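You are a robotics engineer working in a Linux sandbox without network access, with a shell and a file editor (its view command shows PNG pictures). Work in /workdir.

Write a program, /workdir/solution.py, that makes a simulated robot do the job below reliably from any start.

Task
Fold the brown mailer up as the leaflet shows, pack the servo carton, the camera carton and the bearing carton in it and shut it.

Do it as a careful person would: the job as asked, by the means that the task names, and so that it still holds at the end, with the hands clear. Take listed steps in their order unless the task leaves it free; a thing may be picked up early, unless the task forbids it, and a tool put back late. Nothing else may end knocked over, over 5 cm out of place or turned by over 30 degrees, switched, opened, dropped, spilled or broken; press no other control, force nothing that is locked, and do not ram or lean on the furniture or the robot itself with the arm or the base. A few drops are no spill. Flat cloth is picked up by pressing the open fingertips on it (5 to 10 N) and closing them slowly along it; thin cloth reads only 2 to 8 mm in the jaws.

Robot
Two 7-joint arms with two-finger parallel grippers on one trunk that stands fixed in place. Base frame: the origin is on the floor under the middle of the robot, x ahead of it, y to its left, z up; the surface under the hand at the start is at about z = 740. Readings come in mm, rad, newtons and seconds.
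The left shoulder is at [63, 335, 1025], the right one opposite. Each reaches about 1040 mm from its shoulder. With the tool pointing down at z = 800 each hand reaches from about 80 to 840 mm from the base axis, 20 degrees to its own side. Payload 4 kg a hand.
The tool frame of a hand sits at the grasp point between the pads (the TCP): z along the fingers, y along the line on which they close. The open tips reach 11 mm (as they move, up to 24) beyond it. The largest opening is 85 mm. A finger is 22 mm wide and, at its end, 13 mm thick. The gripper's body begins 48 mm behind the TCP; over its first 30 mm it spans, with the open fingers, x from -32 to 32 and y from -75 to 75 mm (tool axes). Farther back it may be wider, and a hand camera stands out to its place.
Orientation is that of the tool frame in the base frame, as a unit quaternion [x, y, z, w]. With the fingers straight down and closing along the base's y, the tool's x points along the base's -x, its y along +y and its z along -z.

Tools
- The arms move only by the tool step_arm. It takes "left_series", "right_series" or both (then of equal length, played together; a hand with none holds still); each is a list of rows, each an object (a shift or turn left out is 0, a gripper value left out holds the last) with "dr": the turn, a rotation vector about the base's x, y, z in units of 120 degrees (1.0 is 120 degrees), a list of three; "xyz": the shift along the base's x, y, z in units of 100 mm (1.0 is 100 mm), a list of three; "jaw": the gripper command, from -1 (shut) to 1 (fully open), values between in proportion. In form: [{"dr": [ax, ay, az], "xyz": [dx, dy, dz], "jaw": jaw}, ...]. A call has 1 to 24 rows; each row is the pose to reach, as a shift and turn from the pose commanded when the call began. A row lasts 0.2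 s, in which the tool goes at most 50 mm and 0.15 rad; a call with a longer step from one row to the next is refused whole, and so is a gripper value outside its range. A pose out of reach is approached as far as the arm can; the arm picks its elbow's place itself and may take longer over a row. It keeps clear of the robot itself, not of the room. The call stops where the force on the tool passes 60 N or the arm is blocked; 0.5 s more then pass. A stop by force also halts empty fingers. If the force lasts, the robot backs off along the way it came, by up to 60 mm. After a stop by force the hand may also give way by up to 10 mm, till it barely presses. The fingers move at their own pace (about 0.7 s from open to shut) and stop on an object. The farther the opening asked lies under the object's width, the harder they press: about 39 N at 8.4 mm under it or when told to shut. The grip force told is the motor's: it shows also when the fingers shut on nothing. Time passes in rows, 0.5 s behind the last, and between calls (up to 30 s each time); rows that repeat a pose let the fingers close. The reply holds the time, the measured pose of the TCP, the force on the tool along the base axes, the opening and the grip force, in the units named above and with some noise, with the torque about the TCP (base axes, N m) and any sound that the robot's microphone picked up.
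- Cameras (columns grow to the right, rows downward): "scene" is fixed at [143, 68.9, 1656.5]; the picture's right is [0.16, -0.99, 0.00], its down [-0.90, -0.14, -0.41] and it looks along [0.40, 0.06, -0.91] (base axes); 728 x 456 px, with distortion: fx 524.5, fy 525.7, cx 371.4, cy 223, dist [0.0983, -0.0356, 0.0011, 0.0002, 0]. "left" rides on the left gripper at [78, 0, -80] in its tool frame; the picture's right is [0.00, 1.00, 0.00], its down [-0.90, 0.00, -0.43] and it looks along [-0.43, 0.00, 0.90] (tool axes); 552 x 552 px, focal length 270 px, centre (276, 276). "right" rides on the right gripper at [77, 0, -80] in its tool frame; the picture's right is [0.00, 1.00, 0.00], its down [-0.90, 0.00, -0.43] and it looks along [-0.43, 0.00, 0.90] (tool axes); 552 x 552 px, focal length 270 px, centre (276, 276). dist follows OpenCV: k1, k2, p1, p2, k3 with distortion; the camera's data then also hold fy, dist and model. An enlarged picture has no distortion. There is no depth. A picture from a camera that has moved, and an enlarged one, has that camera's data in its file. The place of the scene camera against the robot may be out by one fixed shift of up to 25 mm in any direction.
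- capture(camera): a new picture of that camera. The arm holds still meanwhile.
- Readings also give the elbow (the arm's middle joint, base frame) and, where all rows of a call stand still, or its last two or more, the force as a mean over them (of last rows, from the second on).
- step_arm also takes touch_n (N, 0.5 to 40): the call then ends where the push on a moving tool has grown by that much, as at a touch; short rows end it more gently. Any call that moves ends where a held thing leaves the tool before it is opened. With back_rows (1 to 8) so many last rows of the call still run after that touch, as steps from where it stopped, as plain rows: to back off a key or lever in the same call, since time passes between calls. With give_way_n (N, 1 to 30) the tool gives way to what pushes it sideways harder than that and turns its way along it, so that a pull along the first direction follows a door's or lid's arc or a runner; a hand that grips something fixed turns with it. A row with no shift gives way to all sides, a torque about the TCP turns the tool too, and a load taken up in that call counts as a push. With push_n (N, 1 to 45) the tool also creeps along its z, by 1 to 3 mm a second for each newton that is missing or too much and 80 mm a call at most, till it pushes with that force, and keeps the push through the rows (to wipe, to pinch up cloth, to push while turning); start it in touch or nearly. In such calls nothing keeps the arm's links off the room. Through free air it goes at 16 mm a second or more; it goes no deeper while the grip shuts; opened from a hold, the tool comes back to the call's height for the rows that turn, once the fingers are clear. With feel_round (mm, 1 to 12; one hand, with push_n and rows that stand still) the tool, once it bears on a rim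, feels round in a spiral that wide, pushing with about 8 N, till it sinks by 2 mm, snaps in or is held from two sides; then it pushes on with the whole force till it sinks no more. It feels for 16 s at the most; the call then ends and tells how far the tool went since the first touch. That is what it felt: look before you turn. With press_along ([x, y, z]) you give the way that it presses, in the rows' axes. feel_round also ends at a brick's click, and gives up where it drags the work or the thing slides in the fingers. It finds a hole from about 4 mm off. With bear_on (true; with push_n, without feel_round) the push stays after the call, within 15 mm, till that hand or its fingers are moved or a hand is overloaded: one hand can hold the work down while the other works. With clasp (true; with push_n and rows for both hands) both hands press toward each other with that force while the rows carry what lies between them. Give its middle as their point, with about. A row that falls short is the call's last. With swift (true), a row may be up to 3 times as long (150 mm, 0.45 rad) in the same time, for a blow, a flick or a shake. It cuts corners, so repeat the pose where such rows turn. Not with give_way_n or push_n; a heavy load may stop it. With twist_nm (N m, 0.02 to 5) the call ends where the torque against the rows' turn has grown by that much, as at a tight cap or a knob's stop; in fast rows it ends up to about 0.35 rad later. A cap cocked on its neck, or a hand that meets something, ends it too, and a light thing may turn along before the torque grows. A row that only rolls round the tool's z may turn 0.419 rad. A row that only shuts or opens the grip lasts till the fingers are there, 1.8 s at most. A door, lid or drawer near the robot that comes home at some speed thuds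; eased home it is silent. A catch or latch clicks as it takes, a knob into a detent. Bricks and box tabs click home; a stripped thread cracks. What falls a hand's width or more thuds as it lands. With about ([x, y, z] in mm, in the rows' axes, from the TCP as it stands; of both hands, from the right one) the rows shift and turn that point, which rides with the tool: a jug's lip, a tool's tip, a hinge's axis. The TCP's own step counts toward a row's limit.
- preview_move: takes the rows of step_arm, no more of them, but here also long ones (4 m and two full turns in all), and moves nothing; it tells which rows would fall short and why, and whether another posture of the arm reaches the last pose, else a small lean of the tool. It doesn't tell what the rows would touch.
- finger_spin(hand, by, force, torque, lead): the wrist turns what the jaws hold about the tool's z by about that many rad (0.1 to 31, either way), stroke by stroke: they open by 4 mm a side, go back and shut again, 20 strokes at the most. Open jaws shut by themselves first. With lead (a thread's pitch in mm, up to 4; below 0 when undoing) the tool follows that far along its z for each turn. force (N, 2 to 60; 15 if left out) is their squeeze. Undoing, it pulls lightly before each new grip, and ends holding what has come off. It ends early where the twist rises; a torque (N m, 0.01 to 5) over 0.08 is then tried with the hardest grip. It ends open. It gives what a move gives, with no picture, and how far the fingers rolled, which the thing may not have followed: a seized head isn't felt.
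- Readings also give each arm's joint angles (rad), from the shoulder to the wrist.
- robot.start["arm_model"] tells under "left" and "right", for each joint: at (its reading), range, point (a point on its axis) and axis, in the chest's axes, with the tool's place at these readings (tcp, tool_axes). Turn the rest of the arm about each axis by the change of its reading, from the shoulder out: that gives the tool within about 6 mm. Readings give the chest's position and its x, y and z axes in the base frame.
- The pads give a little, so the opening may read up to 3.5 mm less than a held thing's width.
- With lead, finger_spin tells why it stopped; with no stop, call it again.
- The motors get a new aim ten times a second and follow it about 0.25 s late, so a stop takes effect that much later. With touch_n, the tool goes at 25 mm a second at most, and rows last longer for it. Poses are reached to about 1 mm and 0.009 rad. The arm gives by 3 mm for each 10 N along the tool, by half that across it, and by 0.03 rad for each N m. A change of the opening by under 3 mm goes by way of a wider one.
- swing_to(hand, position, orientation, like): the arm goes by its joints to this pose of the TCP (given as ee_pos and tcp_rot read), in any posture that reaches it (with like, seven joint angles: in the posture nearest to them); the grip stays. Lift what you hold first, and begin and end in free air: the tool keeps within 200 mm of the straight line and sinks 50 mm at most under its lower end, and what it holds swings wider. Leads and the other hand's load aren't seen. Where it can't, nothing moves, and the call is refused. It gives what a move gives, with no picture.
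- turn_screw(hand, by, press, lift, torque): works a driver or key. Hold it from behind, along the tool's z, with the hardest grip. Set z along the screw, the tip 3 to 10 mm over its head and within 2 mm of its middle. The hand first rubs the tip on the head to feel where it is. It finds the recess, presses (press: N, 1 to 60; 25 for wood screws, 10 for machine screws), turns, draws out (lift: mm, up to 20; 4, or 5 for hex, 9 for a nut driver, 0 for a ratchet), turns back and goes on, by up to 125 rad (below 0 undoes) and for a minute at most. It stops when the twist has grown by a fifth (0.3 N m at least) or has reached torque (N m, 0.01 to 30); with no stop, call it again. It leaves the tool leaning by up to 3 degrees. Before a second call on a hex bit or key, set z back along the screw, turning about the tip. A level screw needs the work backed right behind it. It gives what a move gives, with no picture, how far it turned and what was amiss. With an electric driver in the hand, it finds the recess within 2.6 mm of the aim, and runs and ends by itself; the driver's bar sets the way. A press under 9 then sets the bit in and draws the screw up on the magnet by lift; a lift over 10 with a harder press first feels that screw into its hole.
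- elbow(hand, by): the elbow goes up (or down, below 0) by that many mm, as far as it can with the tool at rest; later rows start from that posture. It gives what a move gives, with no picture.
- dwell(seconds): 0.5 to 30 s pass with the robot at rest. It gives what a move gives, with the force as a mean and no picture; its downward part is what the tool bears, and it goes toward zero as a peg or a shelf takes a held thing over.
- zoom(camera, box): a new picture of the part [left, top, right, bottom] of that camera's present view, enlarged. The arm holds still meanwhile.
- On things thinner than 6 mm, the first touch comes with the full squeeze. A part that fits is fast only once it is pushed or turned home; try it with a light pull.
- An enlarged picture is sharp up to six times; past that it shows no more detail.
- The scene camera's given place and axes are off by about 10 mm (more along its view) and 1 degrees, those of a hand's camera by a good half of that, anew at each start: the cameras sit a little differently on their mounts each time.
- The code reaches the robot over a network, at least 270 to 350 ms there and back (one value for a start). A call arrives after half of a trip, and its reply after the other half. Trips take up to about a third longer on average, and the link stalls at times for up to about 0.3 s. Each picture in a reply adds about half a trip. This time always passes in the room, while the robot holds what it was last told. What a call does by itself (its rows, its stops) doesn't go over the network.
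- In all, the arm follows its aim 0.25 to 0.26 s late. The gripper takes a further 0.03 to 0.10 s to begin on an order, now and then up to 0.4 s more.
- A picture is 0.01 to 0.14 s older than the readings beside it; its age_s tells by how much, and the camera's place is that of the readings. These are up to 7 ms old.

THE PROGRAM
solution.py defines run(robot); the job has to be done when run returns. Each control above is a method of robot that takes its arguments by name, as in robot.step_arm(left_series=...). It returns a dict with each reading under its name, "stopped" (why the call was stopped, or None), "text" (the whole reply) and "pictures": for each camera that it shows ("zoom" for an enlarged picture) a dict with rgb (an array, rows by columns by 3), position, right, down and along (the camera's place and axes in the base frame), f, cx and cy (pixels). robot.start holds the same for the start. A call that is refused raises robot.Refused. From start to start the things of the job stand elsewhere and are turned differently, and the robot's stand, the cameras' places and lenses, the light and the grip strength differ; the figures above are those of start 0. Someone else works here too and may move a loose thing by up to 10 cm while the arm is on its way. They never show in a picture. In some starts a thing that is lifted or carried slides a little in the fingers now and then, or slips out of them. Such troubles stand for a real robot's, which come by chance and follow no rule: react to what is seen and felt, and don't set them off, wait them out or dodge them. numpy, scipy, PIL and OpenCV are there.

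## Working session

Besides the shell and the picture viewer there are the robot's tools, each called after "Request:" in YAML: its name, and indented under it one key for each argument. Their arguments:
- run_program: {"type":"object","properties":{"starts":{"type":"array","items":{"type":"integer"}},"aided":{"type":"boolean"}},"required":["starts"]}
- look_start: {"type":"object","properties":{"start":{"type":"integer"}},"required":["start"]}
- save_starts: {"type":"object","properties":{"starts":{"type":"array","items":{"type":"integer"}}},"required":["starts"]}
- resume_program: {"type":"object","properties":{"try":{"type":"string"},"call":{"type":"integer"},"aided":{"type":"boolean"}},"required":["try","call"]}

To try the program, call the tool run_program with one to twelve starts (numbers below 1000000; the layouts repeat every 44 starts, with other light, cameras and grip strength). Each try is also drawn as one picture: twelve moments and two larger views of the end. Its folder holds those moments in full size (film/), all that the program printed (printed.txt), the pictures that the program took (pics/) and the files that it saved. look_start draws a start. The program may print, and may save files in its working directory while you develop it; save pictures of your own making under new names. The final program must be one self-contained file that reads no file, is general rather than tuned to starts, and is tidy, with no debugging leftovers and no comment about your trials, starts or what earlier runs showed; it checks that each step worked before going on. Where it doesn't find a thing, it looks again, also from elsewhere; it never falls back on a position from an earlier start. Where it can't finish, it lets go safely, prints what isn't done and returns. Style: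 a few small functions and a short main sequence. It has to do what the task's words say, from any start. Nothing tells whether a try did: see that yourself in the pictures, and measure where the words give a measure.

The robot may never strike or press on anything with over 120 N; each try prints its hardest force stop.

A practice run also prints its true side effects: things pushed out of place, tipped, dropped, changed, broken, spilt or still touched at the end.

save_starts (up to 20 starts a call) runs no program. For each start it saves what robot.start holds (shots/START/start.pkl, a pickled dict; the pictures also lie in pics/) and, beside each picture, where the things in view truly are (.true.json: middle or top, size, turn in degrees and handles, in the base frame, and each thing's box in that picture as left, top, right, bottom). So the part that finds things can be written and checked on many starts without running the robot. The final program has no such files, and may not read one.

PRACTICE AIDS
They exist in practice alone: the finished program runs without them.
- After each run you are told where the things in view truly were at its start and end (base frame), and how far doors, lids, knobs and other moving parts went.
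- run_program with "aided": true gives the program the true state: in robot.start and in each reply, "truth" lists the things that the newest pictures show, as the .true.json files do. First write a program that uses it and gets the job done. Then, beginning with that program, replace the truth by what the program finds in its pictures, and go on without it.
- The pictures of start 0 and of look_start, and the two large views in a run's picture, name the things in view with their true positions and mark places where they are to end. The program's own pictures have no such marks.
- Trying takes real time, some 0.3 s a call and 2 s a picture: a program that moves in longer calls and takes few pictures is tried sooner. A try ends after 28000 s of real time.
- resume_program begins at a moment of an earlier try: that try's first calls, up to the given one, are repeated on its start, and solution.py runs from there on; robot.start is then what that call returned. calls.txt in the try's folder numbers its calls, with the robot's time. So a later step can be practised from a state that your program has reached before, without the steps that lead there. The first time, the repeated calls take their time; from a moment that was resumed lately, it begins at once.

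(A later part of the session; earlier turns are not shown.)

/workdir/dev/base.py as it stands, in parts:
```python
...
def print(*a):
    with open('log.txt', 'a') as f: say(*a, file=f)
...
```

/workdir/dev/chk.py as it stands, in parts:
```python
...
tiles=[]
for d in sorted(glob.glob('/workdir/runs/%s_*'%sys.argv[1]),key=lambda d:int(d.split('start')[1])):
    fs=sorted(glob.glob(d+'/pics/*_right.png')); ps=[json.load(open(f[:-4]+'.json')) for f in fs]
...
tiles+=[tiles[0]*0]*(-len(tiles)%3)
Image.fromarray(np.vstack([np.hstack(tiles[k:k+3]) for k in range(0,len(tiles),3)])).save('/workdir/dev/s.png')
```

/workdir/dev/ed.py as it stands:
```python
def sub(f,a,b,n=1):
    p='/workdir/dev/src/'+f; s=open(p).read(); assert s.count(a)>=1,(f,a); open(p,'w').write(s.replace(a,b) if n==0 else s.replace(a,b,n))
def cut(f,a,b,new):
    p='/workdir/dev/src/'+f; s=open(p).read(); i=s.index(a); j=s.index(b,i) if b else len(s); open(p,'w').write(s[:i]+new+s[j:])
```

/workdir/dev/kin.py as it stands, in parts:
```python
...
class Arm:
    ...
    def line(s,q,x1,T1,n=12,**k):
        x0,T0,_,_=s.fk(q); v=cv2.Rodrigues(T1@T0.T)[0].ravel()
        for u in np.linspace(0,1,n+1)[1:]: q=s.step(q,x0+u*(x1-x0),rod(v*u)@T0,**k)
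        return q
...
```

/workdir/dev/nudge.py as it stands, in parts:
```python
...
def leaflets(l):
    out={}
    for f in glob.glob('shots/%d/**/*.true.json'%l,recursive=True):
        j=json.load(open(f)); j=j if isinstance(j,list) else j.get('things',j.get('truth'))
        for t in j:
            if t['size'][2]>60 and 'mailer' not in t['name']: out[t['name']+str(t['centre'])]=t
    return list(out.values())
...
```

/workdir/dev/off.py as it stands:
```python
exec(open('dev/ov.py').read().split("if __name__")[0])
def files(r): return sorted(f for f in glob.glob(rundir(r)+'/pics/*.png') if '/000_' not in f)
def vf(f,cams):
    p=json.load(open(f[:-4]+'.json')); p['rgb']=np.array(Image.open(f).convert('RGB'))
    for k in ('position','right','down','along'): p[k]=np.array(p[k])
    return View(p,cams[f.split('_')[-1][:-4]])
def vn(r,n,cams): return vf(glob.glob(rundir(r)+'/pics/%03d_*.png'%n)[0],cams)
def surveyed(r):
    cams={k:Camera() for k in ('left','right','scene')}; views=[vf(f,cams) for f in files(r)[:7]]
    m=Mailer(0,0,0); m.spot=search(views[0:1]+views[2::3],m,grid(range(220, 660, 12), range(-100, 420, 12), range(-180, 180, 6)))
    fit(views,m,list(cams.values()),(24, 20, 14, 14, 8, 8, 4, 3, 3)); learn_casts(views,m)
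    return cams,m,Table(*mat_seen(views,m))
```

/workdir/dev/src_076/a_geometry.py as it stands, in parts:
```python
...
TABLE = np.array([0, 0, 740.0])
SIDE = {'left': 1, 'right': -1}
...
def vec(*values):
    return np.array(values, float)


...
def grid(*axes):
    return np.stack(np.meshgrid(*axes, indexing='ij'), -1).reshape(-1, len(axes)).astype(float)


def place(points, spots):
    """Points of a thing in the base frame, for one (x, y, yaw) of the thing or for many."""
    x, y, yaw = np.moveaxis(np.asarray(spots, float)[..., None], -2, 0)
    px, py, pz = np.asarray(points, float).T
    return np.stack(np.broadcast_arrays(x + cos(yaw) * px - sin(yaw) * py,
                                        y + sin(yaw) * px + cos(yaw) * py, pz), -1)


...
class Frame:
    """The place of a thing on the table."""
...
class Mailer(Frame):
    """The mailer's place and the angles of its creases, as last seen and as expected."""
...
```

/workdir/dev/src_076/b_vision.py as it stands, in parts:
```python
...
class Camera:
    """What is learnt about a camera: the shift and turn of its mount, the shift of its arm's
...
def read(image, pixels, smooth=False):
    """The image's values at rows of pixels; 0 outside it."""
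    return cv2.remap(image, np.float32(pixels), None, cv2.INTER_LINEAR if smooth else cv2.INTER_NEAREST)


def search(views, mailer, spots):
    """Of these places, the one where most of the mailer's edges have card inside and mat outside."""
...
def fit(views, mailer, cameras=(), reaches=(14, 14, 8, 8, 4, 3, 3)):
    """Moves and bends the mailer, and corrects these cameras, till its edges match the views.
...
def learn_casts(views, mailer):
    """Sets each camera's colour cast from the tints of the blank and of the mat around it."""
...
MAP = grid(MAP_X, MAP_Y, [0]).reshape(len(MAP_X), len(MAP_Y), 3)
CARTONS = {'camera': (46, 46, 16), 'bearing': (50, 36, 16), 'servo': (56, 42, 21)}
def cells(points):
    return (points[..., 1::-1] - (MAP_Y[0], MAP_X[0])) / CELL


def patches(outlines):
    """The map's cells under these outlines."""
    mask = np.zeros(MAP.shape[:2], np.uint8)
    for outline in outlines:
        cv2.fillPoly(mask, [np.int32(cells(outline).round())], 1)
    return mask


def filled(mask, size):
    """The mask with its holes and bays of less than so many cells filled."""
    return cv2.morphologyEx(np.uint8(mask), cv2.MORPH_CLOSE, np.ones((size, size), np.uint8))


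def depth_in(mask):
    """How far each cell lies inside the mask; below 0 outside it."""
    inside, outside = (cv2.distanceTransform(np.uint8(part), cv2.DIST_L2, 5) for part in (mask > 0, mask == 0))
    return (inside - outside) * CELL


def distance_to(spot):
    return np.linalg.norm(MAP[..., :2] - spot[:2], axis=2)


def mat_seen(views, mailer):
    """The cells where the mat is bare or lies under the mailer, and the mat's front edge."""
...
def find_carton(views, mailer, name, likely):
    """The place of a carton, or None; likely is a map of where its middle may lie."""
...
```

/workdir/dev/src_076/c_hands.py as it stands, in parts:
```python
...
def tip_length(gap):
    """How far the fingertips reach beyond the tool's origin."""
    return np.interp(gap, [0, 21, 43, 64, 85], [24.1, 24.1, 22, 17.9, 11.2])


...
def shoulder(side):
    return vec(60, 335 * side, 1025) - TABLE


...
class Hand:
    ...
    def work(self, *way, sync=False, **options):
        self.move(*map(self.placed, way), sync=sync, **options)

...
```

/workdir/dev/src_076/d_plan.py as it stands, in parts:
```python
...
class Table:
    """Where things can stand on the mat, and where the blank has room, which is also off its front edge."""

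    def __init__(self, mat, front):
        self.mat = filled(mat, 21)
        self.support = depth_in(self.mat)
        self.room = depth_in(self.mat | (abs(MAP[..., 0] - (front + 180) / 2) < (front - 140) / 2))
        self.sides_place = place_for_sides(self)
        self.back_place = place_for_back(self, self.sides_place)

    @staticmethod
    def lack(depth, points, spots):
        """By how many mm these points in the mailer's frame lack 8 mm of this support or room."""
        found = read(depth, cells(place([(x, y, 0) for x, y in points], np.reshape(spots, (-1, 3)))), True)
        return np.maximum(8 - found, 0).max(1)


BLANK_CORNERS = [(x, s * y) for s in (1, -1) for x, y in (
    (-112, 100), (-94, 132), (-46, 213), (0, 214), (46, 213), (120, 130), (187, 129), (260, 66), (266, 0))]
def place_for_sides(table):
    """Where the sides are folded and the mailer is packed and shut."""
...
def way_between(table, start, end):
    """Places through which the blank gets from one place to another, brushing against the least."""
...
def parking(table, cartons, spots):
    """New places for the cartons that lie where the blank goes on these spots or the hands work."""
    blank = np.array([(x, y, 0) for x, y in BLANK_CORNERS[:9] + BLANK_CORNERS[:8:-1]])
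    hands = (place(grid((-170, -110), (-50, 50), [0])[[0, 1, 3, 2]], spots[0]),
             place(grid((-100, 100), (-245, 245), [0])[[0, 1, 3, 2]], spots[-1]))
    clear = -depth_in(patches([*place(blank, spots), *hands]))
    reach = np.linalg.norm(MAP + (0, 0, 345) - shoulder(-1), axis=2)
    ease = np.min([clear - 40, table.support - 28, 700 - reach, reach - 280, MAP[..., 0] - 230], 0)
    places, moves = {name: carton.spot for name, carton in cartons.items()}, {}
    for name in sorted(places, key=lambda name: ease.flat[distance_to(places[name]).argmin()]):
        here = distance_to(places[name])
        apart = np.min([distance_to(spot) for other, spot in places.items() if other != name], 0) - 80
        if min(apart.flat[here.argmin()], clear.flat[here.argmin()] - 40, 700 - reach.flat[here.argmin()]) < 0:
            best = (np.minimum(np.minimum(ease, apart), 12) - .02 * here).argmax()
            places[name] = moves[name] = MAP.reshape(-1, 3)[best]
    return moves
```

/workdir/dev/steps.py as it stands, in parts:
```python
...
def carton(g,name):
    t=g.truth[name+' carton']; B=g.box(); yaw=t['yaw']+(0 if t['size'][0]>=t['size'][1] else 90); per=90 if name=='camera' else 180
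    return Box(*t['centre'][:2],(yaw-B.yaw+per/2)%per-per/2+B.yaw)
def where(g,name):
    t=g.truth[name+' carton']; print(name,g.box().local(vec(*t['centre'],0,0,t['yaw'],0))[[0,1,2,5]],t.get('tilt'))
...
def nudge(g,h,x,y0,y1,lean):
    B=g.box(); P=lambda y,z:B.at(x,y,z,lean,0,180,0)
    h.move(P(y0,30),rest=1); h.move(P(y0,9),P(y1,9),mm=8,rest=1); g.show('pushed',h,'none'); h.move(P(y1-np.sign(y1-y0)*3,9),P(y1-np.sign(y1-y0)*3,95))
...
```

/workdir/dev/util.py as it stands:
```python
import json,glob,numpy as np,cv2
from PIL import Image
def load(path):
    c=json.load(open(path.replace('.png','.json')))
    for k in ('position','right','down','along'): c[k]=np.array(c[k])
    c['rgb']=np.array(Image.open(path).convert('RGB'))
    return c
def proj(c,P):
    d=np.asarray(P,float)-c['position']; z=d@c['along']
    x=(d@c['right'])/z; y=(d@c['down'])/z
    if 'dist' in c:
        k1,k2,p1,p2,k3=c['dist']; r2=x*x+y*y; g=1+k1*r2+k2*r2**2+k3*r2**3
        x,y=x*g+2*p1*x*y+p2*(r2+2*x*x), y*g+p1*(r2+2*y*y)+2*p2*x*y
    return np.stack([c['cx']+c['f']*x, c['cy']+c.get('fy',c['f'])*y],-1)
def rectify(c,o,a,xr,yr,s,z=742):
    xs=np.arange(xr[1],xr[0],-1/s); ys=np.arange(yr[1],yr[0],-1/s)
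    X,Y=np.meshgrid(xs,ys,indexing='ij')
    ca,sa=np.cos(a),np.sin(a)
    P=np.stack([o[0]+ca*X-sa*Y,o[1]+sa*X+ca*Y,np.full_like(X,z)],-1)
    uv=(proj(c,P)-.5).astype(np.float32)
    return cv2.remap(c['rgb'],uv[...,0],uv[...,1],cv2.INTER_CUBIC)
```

```bash
cd /workdir; sed -i "s/if t\['size'\]\[2\]>60/if len(t.get('size',[]))==3 and t['size'][2]>60/" dev/nudge.py; python3 - <<'E'
import os; os.chdir('/workdir'); __name__='x'
exec(open('dev/nudge.py').read())
for l in (20,43,0): print([(t['name'],t['centre'],t['size'],t['yaw']) for t in leaflets(l)])
E
python3 dev/nudge.py 074 075 076 077 078
```

```text
[('leaflet', [735.0, 215.0, 873.0], [420.0, 193.0, 265.0], -94.0), ('wiring chart', [746.0, -425.0, 864.0], [400.0, 163.0, 248.0], -90.0)]
[]
[]
074_1 1 ['leaflet 0.12']
074_11 11 []
074_14 14 []
074_16 16 []
074_23 23 []
074_29 29 []
074_33 33 ['leaflet 0.92']
074_38 38 []
074_5 5 []
074_6 6 []
075_100 12 ['leaflet 0.57']
075_101 13 ['leaflet 0.88']
075_103 15 []
075_105 17 []
075_106 18 []
075_107 19 []
075_108 20 ['leaflet 0.28', 'wiring chart 0.23']
075_109 21 []
075_110 22 []
075_112 24 ['leaflet 0.89']
075_113 25 ['leaflet 0.92']
075_114 26 []
076_132 0 []
076_134 2 []
076_135 3 []
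076_136 4 ['leaflet 0.77']
076_139 7 []
076_140 8 ['leaflet -0.01']
076_141 9 ['leaflet 0.85']
076_142 10 []
076_159 27 []
076_160 28 ['leaflet 0.91']
076_162 30 ['leaflet 0.87']
076_163 31 []
077_135 3 []
077_160 28 ['leaflet 0.91']
077_164 32 []
077_166 34 []
077_167 35 []
077_168 36 []
077_169 37 []
077_171 39 []
077_172 40 []
077_173 41 []
077_174 42 []
077_175 43 []
078_440 0 []
078_444 4 ['leaflet 0.86']
078_448 8 ['leaflet 0.82']
078_452 12 ['leaflet 0.74']
078_456 16 []
078_460 20 ['leaflet 0.04', 'wiring chart 0.33']
078_464 24 ['leaflet 0.92']
078_468 28 ['leaflet 0.88']
078_472 32 []
078_476 36 []
078_480 40 []
078_483 43 []
```

```bash
cd /workdir; cat > dev/nudge.py <<'E'
exec(open('dev/off.py').read())
ims=[]
for R in sys.argv[1:]:
    for d in sorted(glob.glob('runs/%s_*'%R)):
        r=d[5:].replace('_start','_'); l=int(r[4:])%44
        a=np.array(Image.open(files(r)[0]).convert('L')); b=np.array(Image.open(sorted(glob.glob(d+'/film/11*'))[0]).convert('L').resize(a.shape[::-1]))
        im=np.dstack([a,b,b])[:200,130:570].copy(); im=cv2.resize(im,(250,114),interpolation=cv2.INTER_AREA); cv2.putText(im,'%s L%d'%(r,l),(2,108),0,.42,(255,255,0),1); ims.append(im)
ims+=[ims[0]*0]*(-len(ims)%6)
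Image.fromarray(np.vstack([np.hstack(ims[k:k+6]) for k in range(0,len(ims),6)])).save('dev/s.png')
E
python3 dev/nudge.py 074 075 076 077 078
```

```text
(no output)
```

View /workdir/dev/s.png

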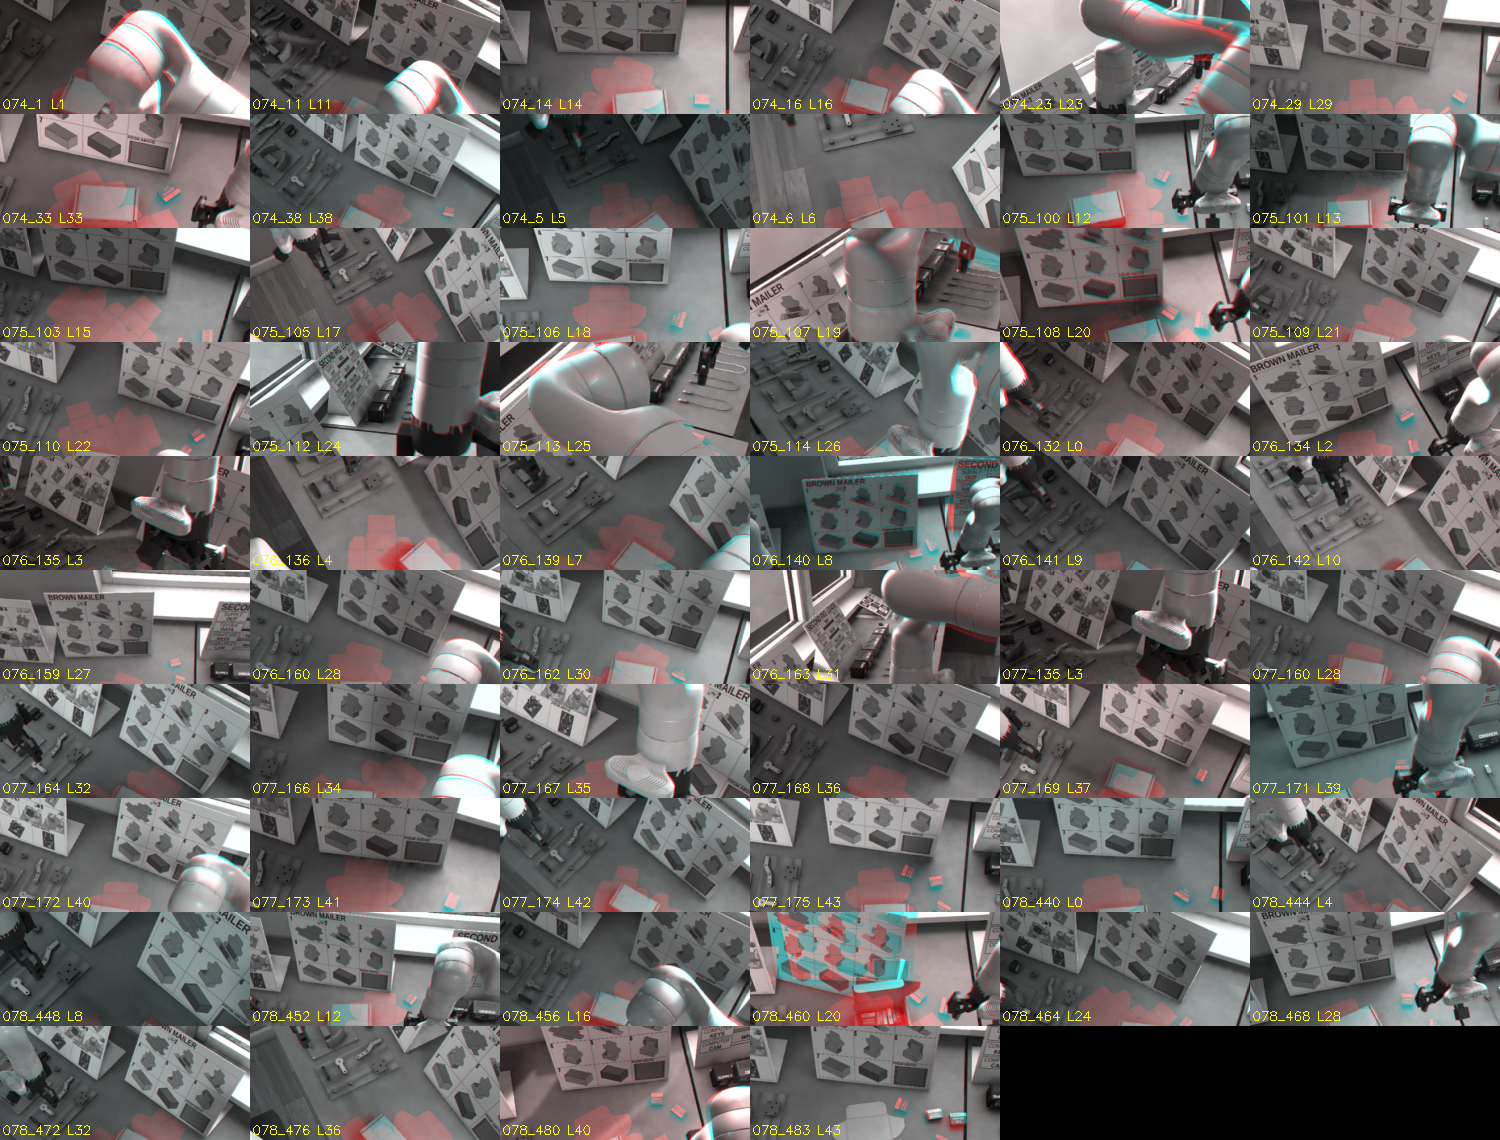

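```bash
cd /workdir; cat > dev/clear.py <<'E'
exec(open('dev/off.py').read())
import re
def stands(l):
    out={}
    for f in glob.glob('shots/%d/**/*.true.json'%l,recursive=True):
        j=json.load(open(f)); j=j if isinstance(j,list) else j.get('things',j.get('truth'))
        for t in j:
            if len(t.get('size',[]))==3 and t['size'][2]>150 and 'mailer' not in t['name']: out[t['name']+str(t['centre'])]=t
    return list(out.values())
def body(gap):
    P=[(x,s*(gap/2+13),z,0) for x in (-11,11) for s in (1,-1) for z in (tip_length(gap),-20)]
    P+=[(x,s*(gap/2+33),-45,0) for x in (-15,15) for s in (1,-1)]
    P+=[(x,y,z,0) for x in (-32,32) for y in (-45,45) for z in (-48,-78)]+[(x,y,-70,0) for x in (-15,15) for y in (-68,68)]
    P+=[(0,0,z,42) for z in range(-100,-330,-20)]+[(0,0,-334,55),(85,0,-92,28)]
    return np.array(P,float)
def dist(t,P):
    w,dp,h=t['size']; q=place(P[:,:3]-(*t['centre'][:2],740),(0,0,-t['yaw'])); u,v,z=abs(q[:,0])-w/2,abs(q[:,1]),q[:,2]
    a,b=vec(dp/2,0),vec(0,h); p=np.c_[v,z]; k=np.clip((p-a)@(b-a)/((b-a)@(b-a)),0,1); d=np.linalg.norm(p-a-k[:,None]*(b-a),axis=1)
    d=np.where(v/(dp/2)+z/h<1,-d,d)
    return np.where((u>0)&(d>0),np.hypot(u,d),np.maximum(u,d))-P[:,3]
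def trace(d):
    with open(d+'/trace.pk','rb') as f:
        while True:
            try: yield pickle.load(f)
            except EOFError: return
if __name__=='__main__':
  for R in sys.argv[1:]:
    for d in sorted(glob.glob('runs/%s*'%R)):
        l=int(d.split('start')[1])%44; S=stands(l)
        if not S: continue
        steps=[(int(m[1]),m[2]) for m in re.finditer(r'#(\d+) STEP (\d+ \w+)',open(d+'/log.txt').read())]
        prev=None; out={}
        for n,tool,kw,r in trace(d):
            for h in SIDE:
                if prev is None or h+'_ee_pos' not in r: continue
                p0,R0=np.array(prev[h+'_ee_pos']),Rotation.from_quat(prev[h+'_tcp_rot']); p1,R1=np.array(r[h+'_ee_pos']),Rotation.from_quat(r[h+'_tcp_rot'])
                poses=[(p1,R1)]
                if h+'_series' in kw: poses+=[(p0+100*vec(*q.get('xyz',(0,0,0))),Rotation.from_rotvec(120*vec(*q.get('dr',(0,0,0))),degrees=True)*R0) for q in kw[h+'_series']]
                elif kw.get('hand')!=h: continue
                elif tool=='swing_to' and abs(r[h+'_joint angles'][6]-prev[h+'_joint angles'][6])>1.5: poses+=[(p1,R1*Rotation.from_rotvec((0,0,-k*(r[h+'_joint angles'][6]-prev[h+'_joint angles'][6])))) for k in np.linspace(0,1,12)]
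                B=body(r[h+'_opening'])
                for p,Q in poses:
                    P=np.c_[Q.apply(B[:,:3])+p,B[:,3]]
                    for t in S:
                        c=dist(t,P); key=([s for k,s in steps if k<n][-1],h[0],t['name'][:4])
                        if c.min()<out.get(key,(22,))[0]: out[key]=(round(c.min()),n,tool[:5],B[c.argmin(),:3].astype(int).tolist(),(p-TABLE).astype(int).tolist())
            prev=r
        print(d[5:],'L',l,[(t['name'][:4],t['centre'][:2]) for t in S])
        for k,v in out.items(): print('   ',*k,*v)
E
python3 dev/clear.py 074 076 077
```

```text
074_start1 L 1 [('leaf', [800.0, 31.0])]
    5 raise_back l leaf 12 100 step_ [-32, -45, -48] [658, 227, 22]
074_start33 L 33 [('leaf', [762.0, 244.0])]
    1 make_room r leaf 21 43 step_ [-15, 63, -45] [672, -43, 27]
    5 raise_back l leaf 21 134 step_ [-32, -45, -48] [621, 395, 22]
    23 fold_wing r leaf 21 535 step_ [15, 68, -70] [619, 70, 117]
076_start136 L 4 [('leaf', [747.0, 261.0])]
    1 make_room r leaf 12 57 step_ [-32, 45, -48] [656, -5, 27]
    5 raise_back l leaf 16 145 step_ [-32, -45, -48] [610, 322, 22]
    20 put_in r leaf 4 464 step_ [-11, 55, 11] [658, -4, 74]
076_start140 L 8 [('leaf', [740.0, 181.0])]
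    1 make_room r leaf -1 54 step_ [-11, 37, 20] [648, -59, 68]
    5 raise_back l leaf 13 144 step_ [-32, -45, -48] [604, 328, 23]
    23 fold_wing r leaf 5 568 step_ [-15, 68, -70] [604, 30, 118]
076_start141 L 9 [('leaf', [744.0, 233.0])]
    1 make_room r leaf 11 56 step_ [-32, 45, -48] [658, -34, 29]
    5 raise_back l leaf 13 144 step_ [-32, -45, -48] [603, 328, 23]
    20 put_in r leaf 7 455 step_ [-11, 55, 11] [659, -34, 46]
076_start160 L 28 [('leaf', [766.0, 135.0])]
    5 raise_back l leaf 17 131 step_ [-32, -45, -48] [634, 287, 22]
    23 fold_wing r leaf 18 543 step_ [-15, 68, -70] [609, -1, 116]
076_start162 L 30 [('leaf', [791.0, 182.0])]
    5 raise_back l leaf 14 148 step_ [-32, -45, -48] [662, 317, 28]
077_start160 L 28 [('leaf', [766.0, 135.0])]
    5 raise_back l leaf 18 129 step_ [-32, -45, -48] [632, 290, 22]
    23 fold_wing r leaf 16 537 step_ [-15, 68, -70] [611, -4, 116]
```

```bash
cd /workdir; cat dev/lay.py | head -40; python3 - <<'E'
import os; os.chdir('/workdir'); __name__='x'
exec(open('dev/clear.py').read())
P={}
for l in range(44):
    T={}
    for f in glob.glob('shots/%d/**/*.true.json'%l,recursive=True):
        j=json.load(open(f)); j=j if isinstance(j,list) else j.get('things',j.get('truth'))
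        for t in j: T.setdefault(t['name'],set()).add(tuple(t.get('centre',(0,0))[:2]))
    print(l,*[(k[:6],sorted(T[k])[-1]) for k in ('leaflet','wiring chart','blue lead','gear cover') if k in T],end=' | ')
E
```

```text
import pickle,sys,json,glob,numpy as np,cv2
sys.path.insert(0,'dev')
from util import proj
from PIL import Image,ImageDraw
def start(n):
    s=pickle.load(open('shots/%d/start.pkl'%n,'rb')); T={}
    for f in glob.glob('shots/%d/pics/*.true.json'%n):
        j=json.load(open(f))
        for t in (j if isinstance(j,list) else j.get('things',[])): T[t['name']]=t
    return s,T
if __name__=='__main__':
    a,b=int(sys.argv[1]),int(sys.argv[2]); k=4
    xs=np.arange(900,140,-k); ys=np.arange(700,-420,-k); X,Y=np.meshgrid(xs,ys,indexing='ij'); P=np.stack([X,Y,X*0+740],-1)
    W=Image.new('RGB',(len(ys)*6,len(xs)*((b-a+5)//6)))
    for i,n in enumerate(range(a,b)):
        s,T=start(n); c=s['pictures']['scene']
        uv=proj(c,P).astype(np.float32); im=Image.fromarray(cv2.remap(c['rgb'],uv[...,0],uv[...,1],cv2.INTER_LINEAR))
        d=ImageDraw.Draw(im); d.text((2,2),str(n),fill=(255,255,0))
        for nm in ('servo','camera','bearing'):
            t=T.get(nm+' carton')
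            if t: u,v=(700-t['centre'][1])/k,(900-t['centre'][0])/k; d.ellipse([u-3,v-3,u+3,v+3],outline=(255,0,0))
        u,v=(700-140)/k,(900-465)/k; d.rectangle([u-240/k,v-110/k,u+240/k,v+110/k],outline=(0,255,0))
        W.paste(im,((i%6)*len(ys),(i//6)*len(xs)))
    W.save('dev/s.png')
0 ('gear c', (588.0, 528.0)) | 1 ('leafle', (800.0, 31.0)) ('blue l', (421.0, -465.0)) | 2 | 3 ('blue l', (421.0, -415.0)) | 4 ('leafle', (747.0, 261.0)) ('gear c', (488.0, 528.0)) | 5 ('gear c', (538.0, 578.0)) | 6 | 7 ('gear c', (538.0, 478.0)) | 8 ('leafle', (740.0, 181.0)) ('gear c', (488.0, 528.0)) | 9 ('leafle', (744.0, 233.0)) ('gear c', (488.0, 478.0)) | 10 | 11 ('blue l', (471.0, -415.0)) | 12 ('leafle', (757.0, 253.0)) | 13 ('leafle', (793.0, 161.0)) | 14 ('gear c', (538.0, 578.0)) | 15 ('blue l', (471.0, -365.0)) | 16 ('blue l', (421.0, -465.0)) | 17 ('gear c', (588.0, 528.0)) | 18 | 19 | 20 ('leafle', (735.0, 215.0)) ('wiring', (746.0, -425.0)) ('blue l', (371.0, -365.0)) ('gear c', (488.0, 478.0)) | 21 ('blue l', (471.0, -415.0)) | 22 | 23 ('blue l', (421.0, -415.0)) | 24 ('leafle', (799.0, 230.0)) ('gear c', (538.0, 478.0)) | 25 ('leafle', (744.0, 237.0)) ('blue l', (371.0, -365.0)) | 26 | 27 | 28 ('leafle', (766.0, 135.0)) ('gear c', (488.0, 428.0)) | 29 | 30 ('leafle', (791.0, 182.0)) ('gear c', (538.0, 528.0)) | 31 ('blue l', (471.0, -415.0)) | 32 ('gear c', (538.0, 528.0)) | 33 ('leafle', (762.0, 244.0)) | 34 ('gear c', (538.0, 428.0)) | 35 ('blue l', (471.0, -465.0)) | 36 ('blue l', (471.0, -415.0)) | 37 | 38 ('blue l', (471.0, -415.0)) | 39 ('blue l', (421.0, -365.0)) | 40 ('blue l', (471.0, -415.0)) | 41 | 42 ('blue l', (421.0, -365.0)) | 43 ('blue l', (521.0, -265.0)) | 
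```

```bash
cd /workdir; cat > dev/mklib.py <<'E'
exec(open('dev/off.py').read())
from multiprocessing import Pool
def one(r):
    cams={k:Camera() for k in ('left','right','scene')}; views=[vf(f,cams) for f in files(r)[:8]]
    m=Mailer(0,0,0); m.spot=search(views[0:1]+views[2:7:3],m,grid(range(220, 660, 12), range(-100, 420, 12), range(-180, 180, 6)))
    fit(views[:7],m,list(cams.values()),(24, 20, 14, 14, 8, 8, 4, 3, 3)); learn_casts(views,m)
    mat,front=mat_seen(views[:7],m); sup=depth_in(filled(mat,21)); likely=(sup>-30)*(distance_to(shoulder(-1))<850)
    cs={n:find_carton(views[7:],m,n,likely) for n in CARTONS}
    return r,dict(mat=mat,front=front,spot=m.spot,cartons={k:c and c.spot for k,c in cs.items()})
rs=[d[5:].replace('_start','_') for R in ('074','075','076','077','078') for d in sorted(glob.glob('runs/%s_*'%R))]
cv2.setNumThreads(0)
with Pool(4) as p: L=dict(p.map(one,rs))
pickle.dump(L,open('dev/lib.pk','wb')); print(len(L),len({int(r[4:])%44 for r in L}),[r for r,v in L.items() if any(c is None for c in v['cartons'].values())])
E
nproc; time python3 dev/mklib.py
```

```text
2
58 44 ['077_173', '077_175', '078_483']
real	5m18.009s
user	8m54.986s
sys	1m31.785s
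```

```bash
cd /workdir; cat > dev/plan.py <<'E'
exec(open('dev/off.py').read())
L=pickle.load(open('dev/lib.pk','rb'))
for r,k,v in (('077_173','bearing',(728,-119,0)),('077_175','camera',(697,122,0)),('078_483','camera',(697,122,0))): L[r]['cartons'][k]=vec(*v)
def tables():
    if not os.path.exists('dev/tab.pk'):
        T={}
        for r,v in L.items():
            t=Table(v['mat'],v['front']); T[r]=dict(vars(t)),np.vstack([way_between(t,*e) for e in ((v['spot'],t.back_place),(t.back_place,t.sides_place))])
        pickle.dump(T,open('dev/tab.pk','wb'))
    out={}
    for r,(d,w) in pickle.load(open('dev/tab.pk','rb')).items():
        t=Table.__new__(Table); vars(t).update(d); out[r]=t,w
    return out
if __name__=='__main__':
    T=tables(); ims=[]
    for r in sorted(L,key=lambda r:int(r[4:])%44):
        t,w=T[r]; cs={k:Frame(*c) for k,c in L[r]['cartons'].items()}; seq=[]
        im=np.zeros(t.mat.shape+(3,),np.uint8); im[t.mat>0]=(0,40,120); b=np.array([(x, y, 0) for x, y in BLANK_CORNERS[:9] + BLANK_CORNERS[:8:-1]])
        im[patches(place(b,w))>0]=(110,90,30); im=cv2.resize(im,None,fx=2,fy=2,interpolation=0); n=0; rng=np.random.default_rng(1)
        for c in cs.values(): cv2.circle(im,tuple(np.int32(cells(c.spot)*2)),9,(255,255,255),1)
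        for it in range(6):
            mv=parking(t,cs,w)
            if not mv: break
            for k,p in mv.items():
                cv2.line(im,tuple(np.int32(cells(cs[k].spot)*2)),tuple(np.int32(cells(p)*2)),(255,0,0),1); cv2.circle(im,tuple(np.int32(cells(p)*2)),9,(0,255,0),1); cs[k]=Frame(*(p+rng.normal(0,2,3))); n+=1
        if n:
            im=im[::-1,::-1][60:,160:].copy(); cv2.putText(im,'%s L%d n%d i%d'%(r,int(r[4:])%44,n,it),(2,270),0,.6,(255,255,0),1); ims.append(im)
    print(len(ims)); ims+=[ims[0]*0]*(-len(ims)%8)
    S=Image.fromarray(np.vstack([np.hstack(ims[k:k+8]) for k in range(0,len(ims),8)])); S.resize((1500,S.height*1500//S.width),Image.LANCZOS).save('dev/s.png')
E
time python3 dev/plan.py
```

```text
54
real	0m12.189s
user	0m12.097s
sys	0m0.361s
```

View /workdir/dev/s.png

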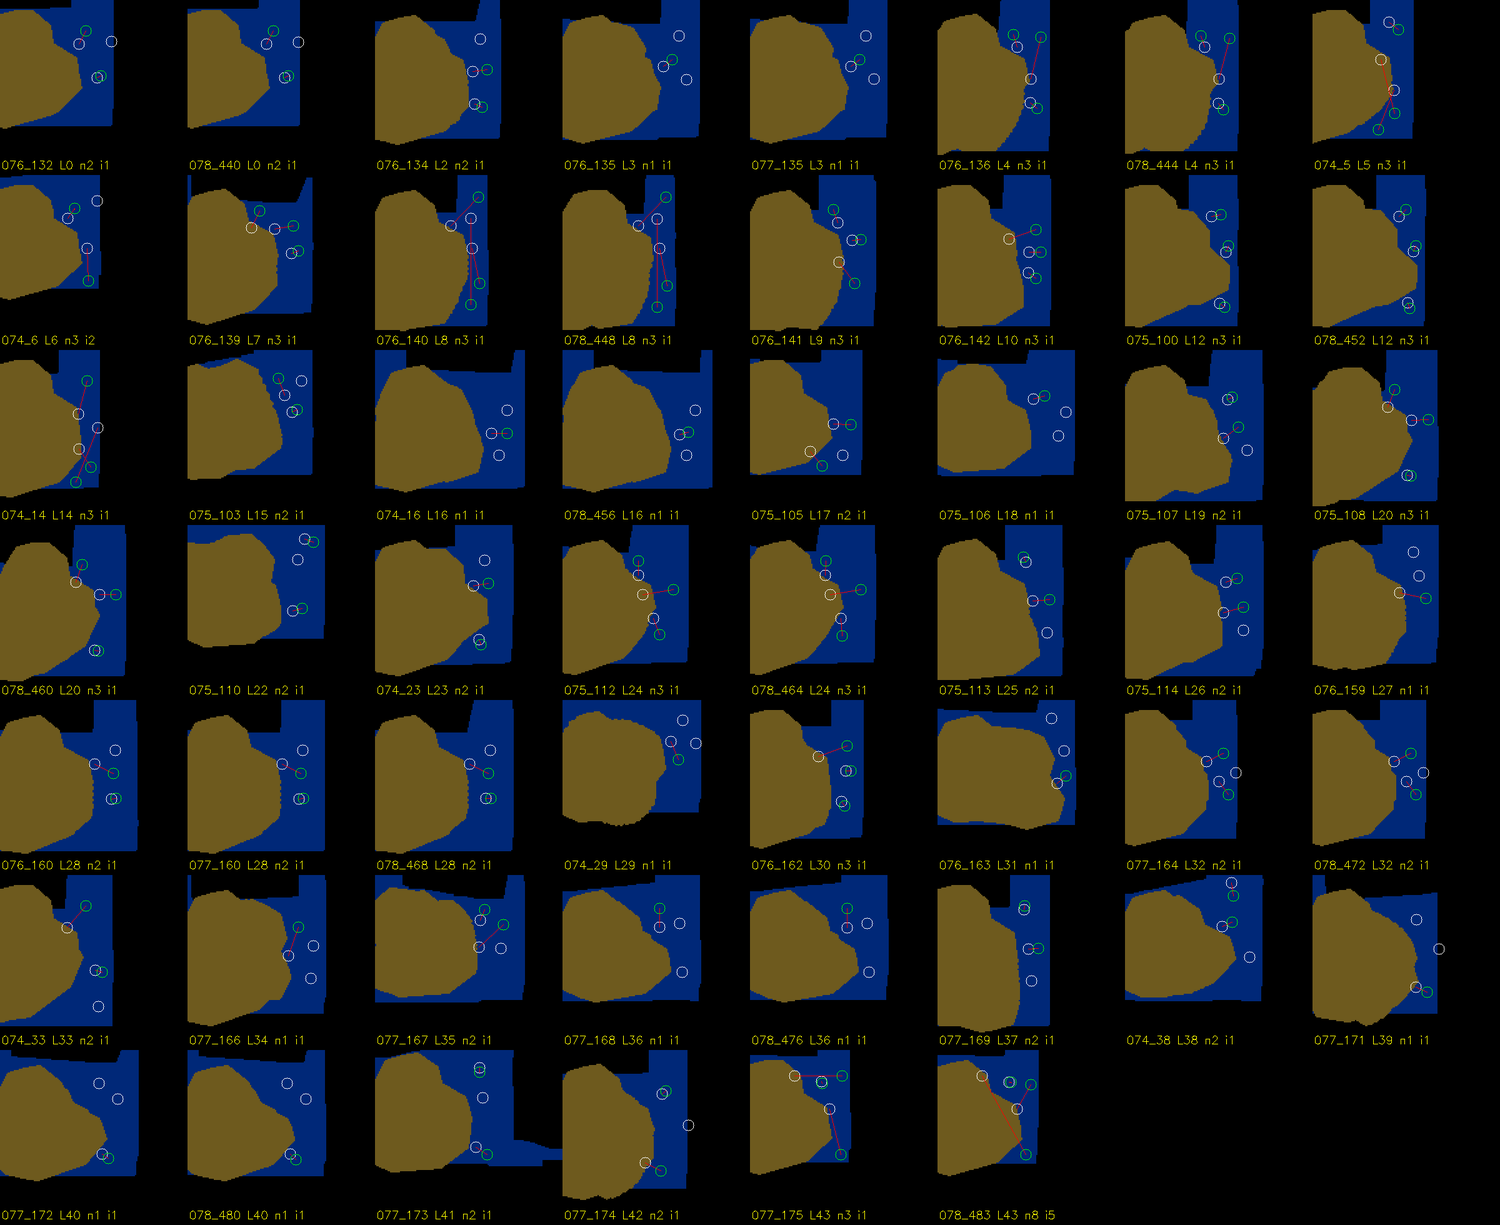

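```bash
cd /workdir/dev; cp -r src src_078; PYTHONPATH=. python3 - <<'E'
from ed import *
sub('d_plan.py','''    """Where things can stand on the mat, and where the blank has room, which is also off its front edge."""
''','''    """Where things can stand on the mat, where the blank has room, which is also off its front edge,
    and how far it is to the tall things round the mat's back part."""
''')
sub('d_plan.py','''        self.sides_place = place_for_sides(self)
''','''        self.elbow_room = depth_in(self.mat | (MAP[..., 0] < front + 400))
        self.sides_place = place_for_sides(self)
''')
cut('d_plan.py','    ease = np.min([clear - 40',None,'''    needed = np.min([clear - 40, 700 - reach, table.elbow_room - 55], 0)
    ease = np.min([needed, table.elbow_room - 75, table.support - 28, reach - 280, MAP[..., 0] - 230], 0)
    places, moves = {name: carton.spot for name, carton in cartons.items()}, {}
    for name in sorted(places, key=lambda name: ease.flat[distance_to(places[name]).argmin()]):
        here = distance_to(places[name])
        apart = np.min([distance_to(spot) for other, spot in places.items() if other != name], 0) - 80
        best = (np.minimum(np.minimum(ease, apart), 12) - .02 * here).argmax()
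        margin_here, margin_there = np.minimum(needed, apart).flat[[here.argmin(), best]]
        if margin_here < min(margin_there - 8, 0):
            places[name] = moves[name] = MAP.reshape(-1, 3)[best]
    return moves


''')
sub('d_plan.py','''that lie where the blank goes on these spots or the hands work."""''','''that lie where the blank goes on these spots or the hands work, or are
    hard to get at; a carton stays unless the new place is clearly better."""''')
E
cd /workdir; rm dev/tab.pk; sed -i "s/        if n:/        if n and r not in ('078_440','077_135','078_444','078_452','078_456','075_108','078_464','077_160','078_468','078_472','078_476','078_480'):/" dev/plan.py; python3 dev/plan.py
```

```text
43
```

View /workdir/dev/s.png

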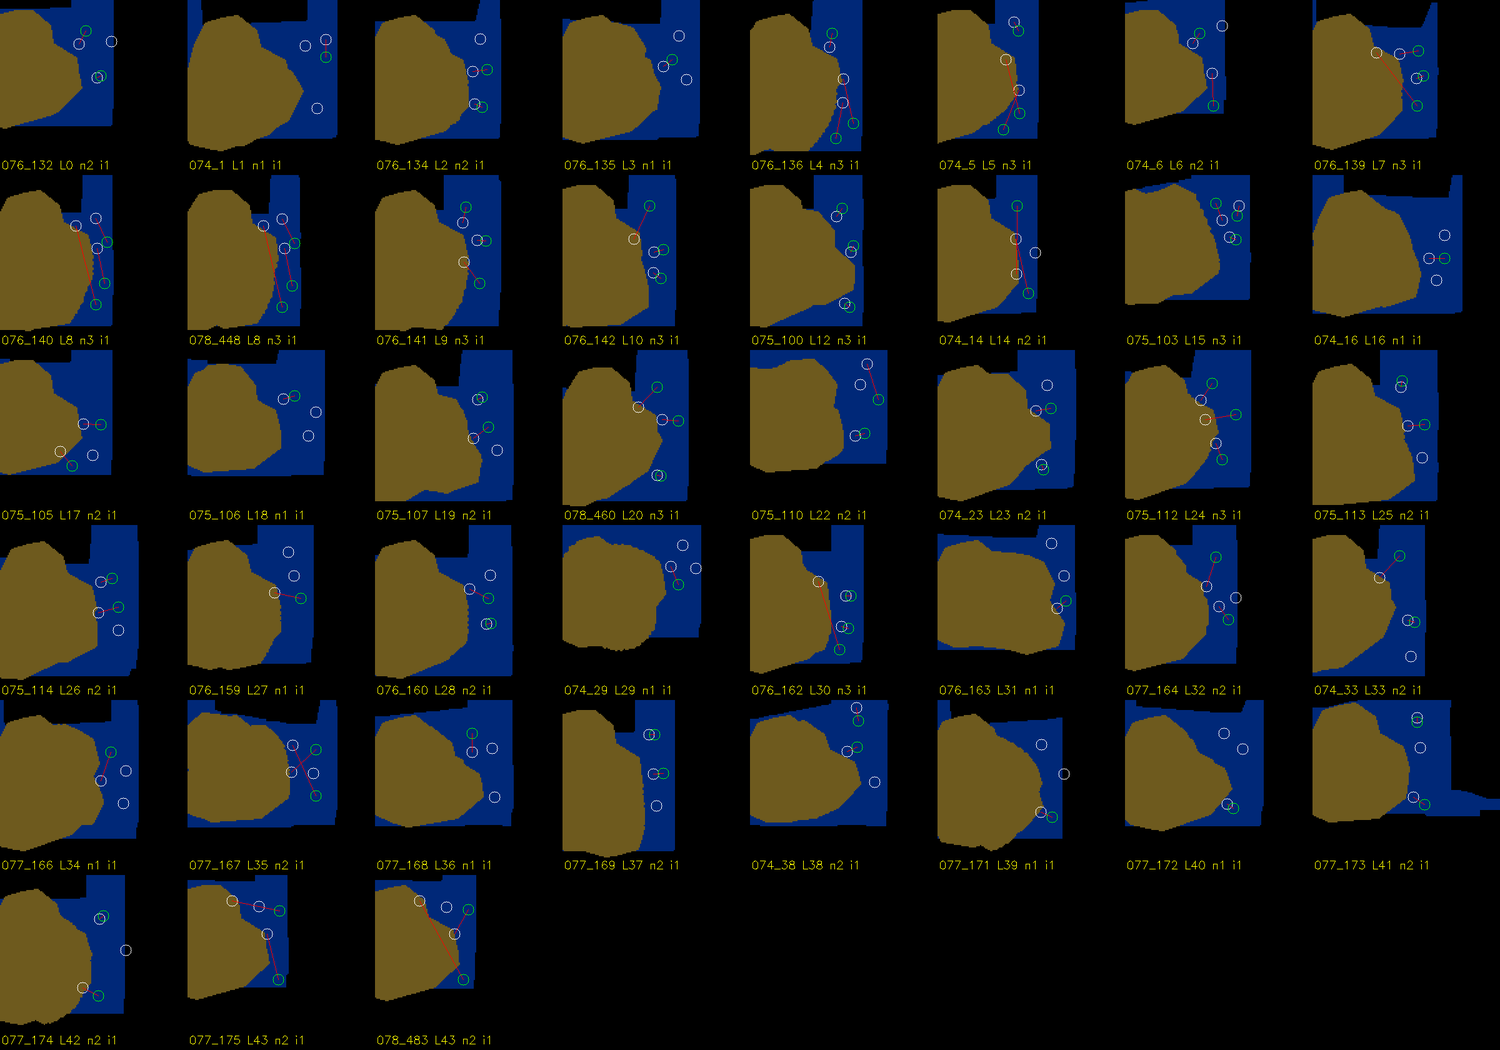

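```bash
cd /workdir; cat > /tmp/a.py <<'E'
__name__='x'
exec(open('dev/plan.py').read())
T=tables()
for r in sorted(L,key=lambda r:int(r[4:])%44):
    t,w=T[r]; cs={k:Frame(*c) for k,c in L[r]['cartons'].items()}
    e0=min(t.elbow_room.flat[distance_to(c.spot).argmin()] for c in cs.values())
    mv=parking(t,cs,w); cs|={k:Frame(*p) for k,p in mv.items()}
    b=np.array([(x, y, 0) for x, y in BLANK_CORNERS[:9] + BLANK_CORNERS[:8:-1]]); clear=-depth_in(patches(place(b,w)))
    g=lambda m,cs: round(min([m.flat[distance_to(c.spot).argmin()] for c in cs] or [99]))
    v=(g(t.elbow_room,cs.values()),g(clear,cs.values()),g(t.support,[cs[k] for k in mv]))
    if v[0]<76 or v[1]<40 or v[2]<28: print(r,int(r[4:])%44,'elbow0 %d'%e0,'elbow,clear,support',v,list(parking(t,cs,[t.sides_place])))
E
python3 /tmp/a.py; awk 'length>120' dev/src/*.py; dev/mk 0: fail=12
```

```text
076_132 0 elbow0 62 elbow,clear,support (63, 83, 55) []
078_440 0 elbow0 66 elbow,clear,support (67, 83, 50) []
076_134 2 elbow0 73 elbow,clear,support (74, 55, 60) []
074_6 6 elbow0 52 elbow,clear,support (53, 67, 35) []
076_140 8 elbow0 55 elbow,clear,support (70, 52, 25) ['servo']
078_448 8 elbow0 50 elbow,clear,support (75, 54, 25) ['servo']
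076_163 31 elbow0 64 elbow,clear,support (65, 44, 45) []
1656 lines 02:17
```

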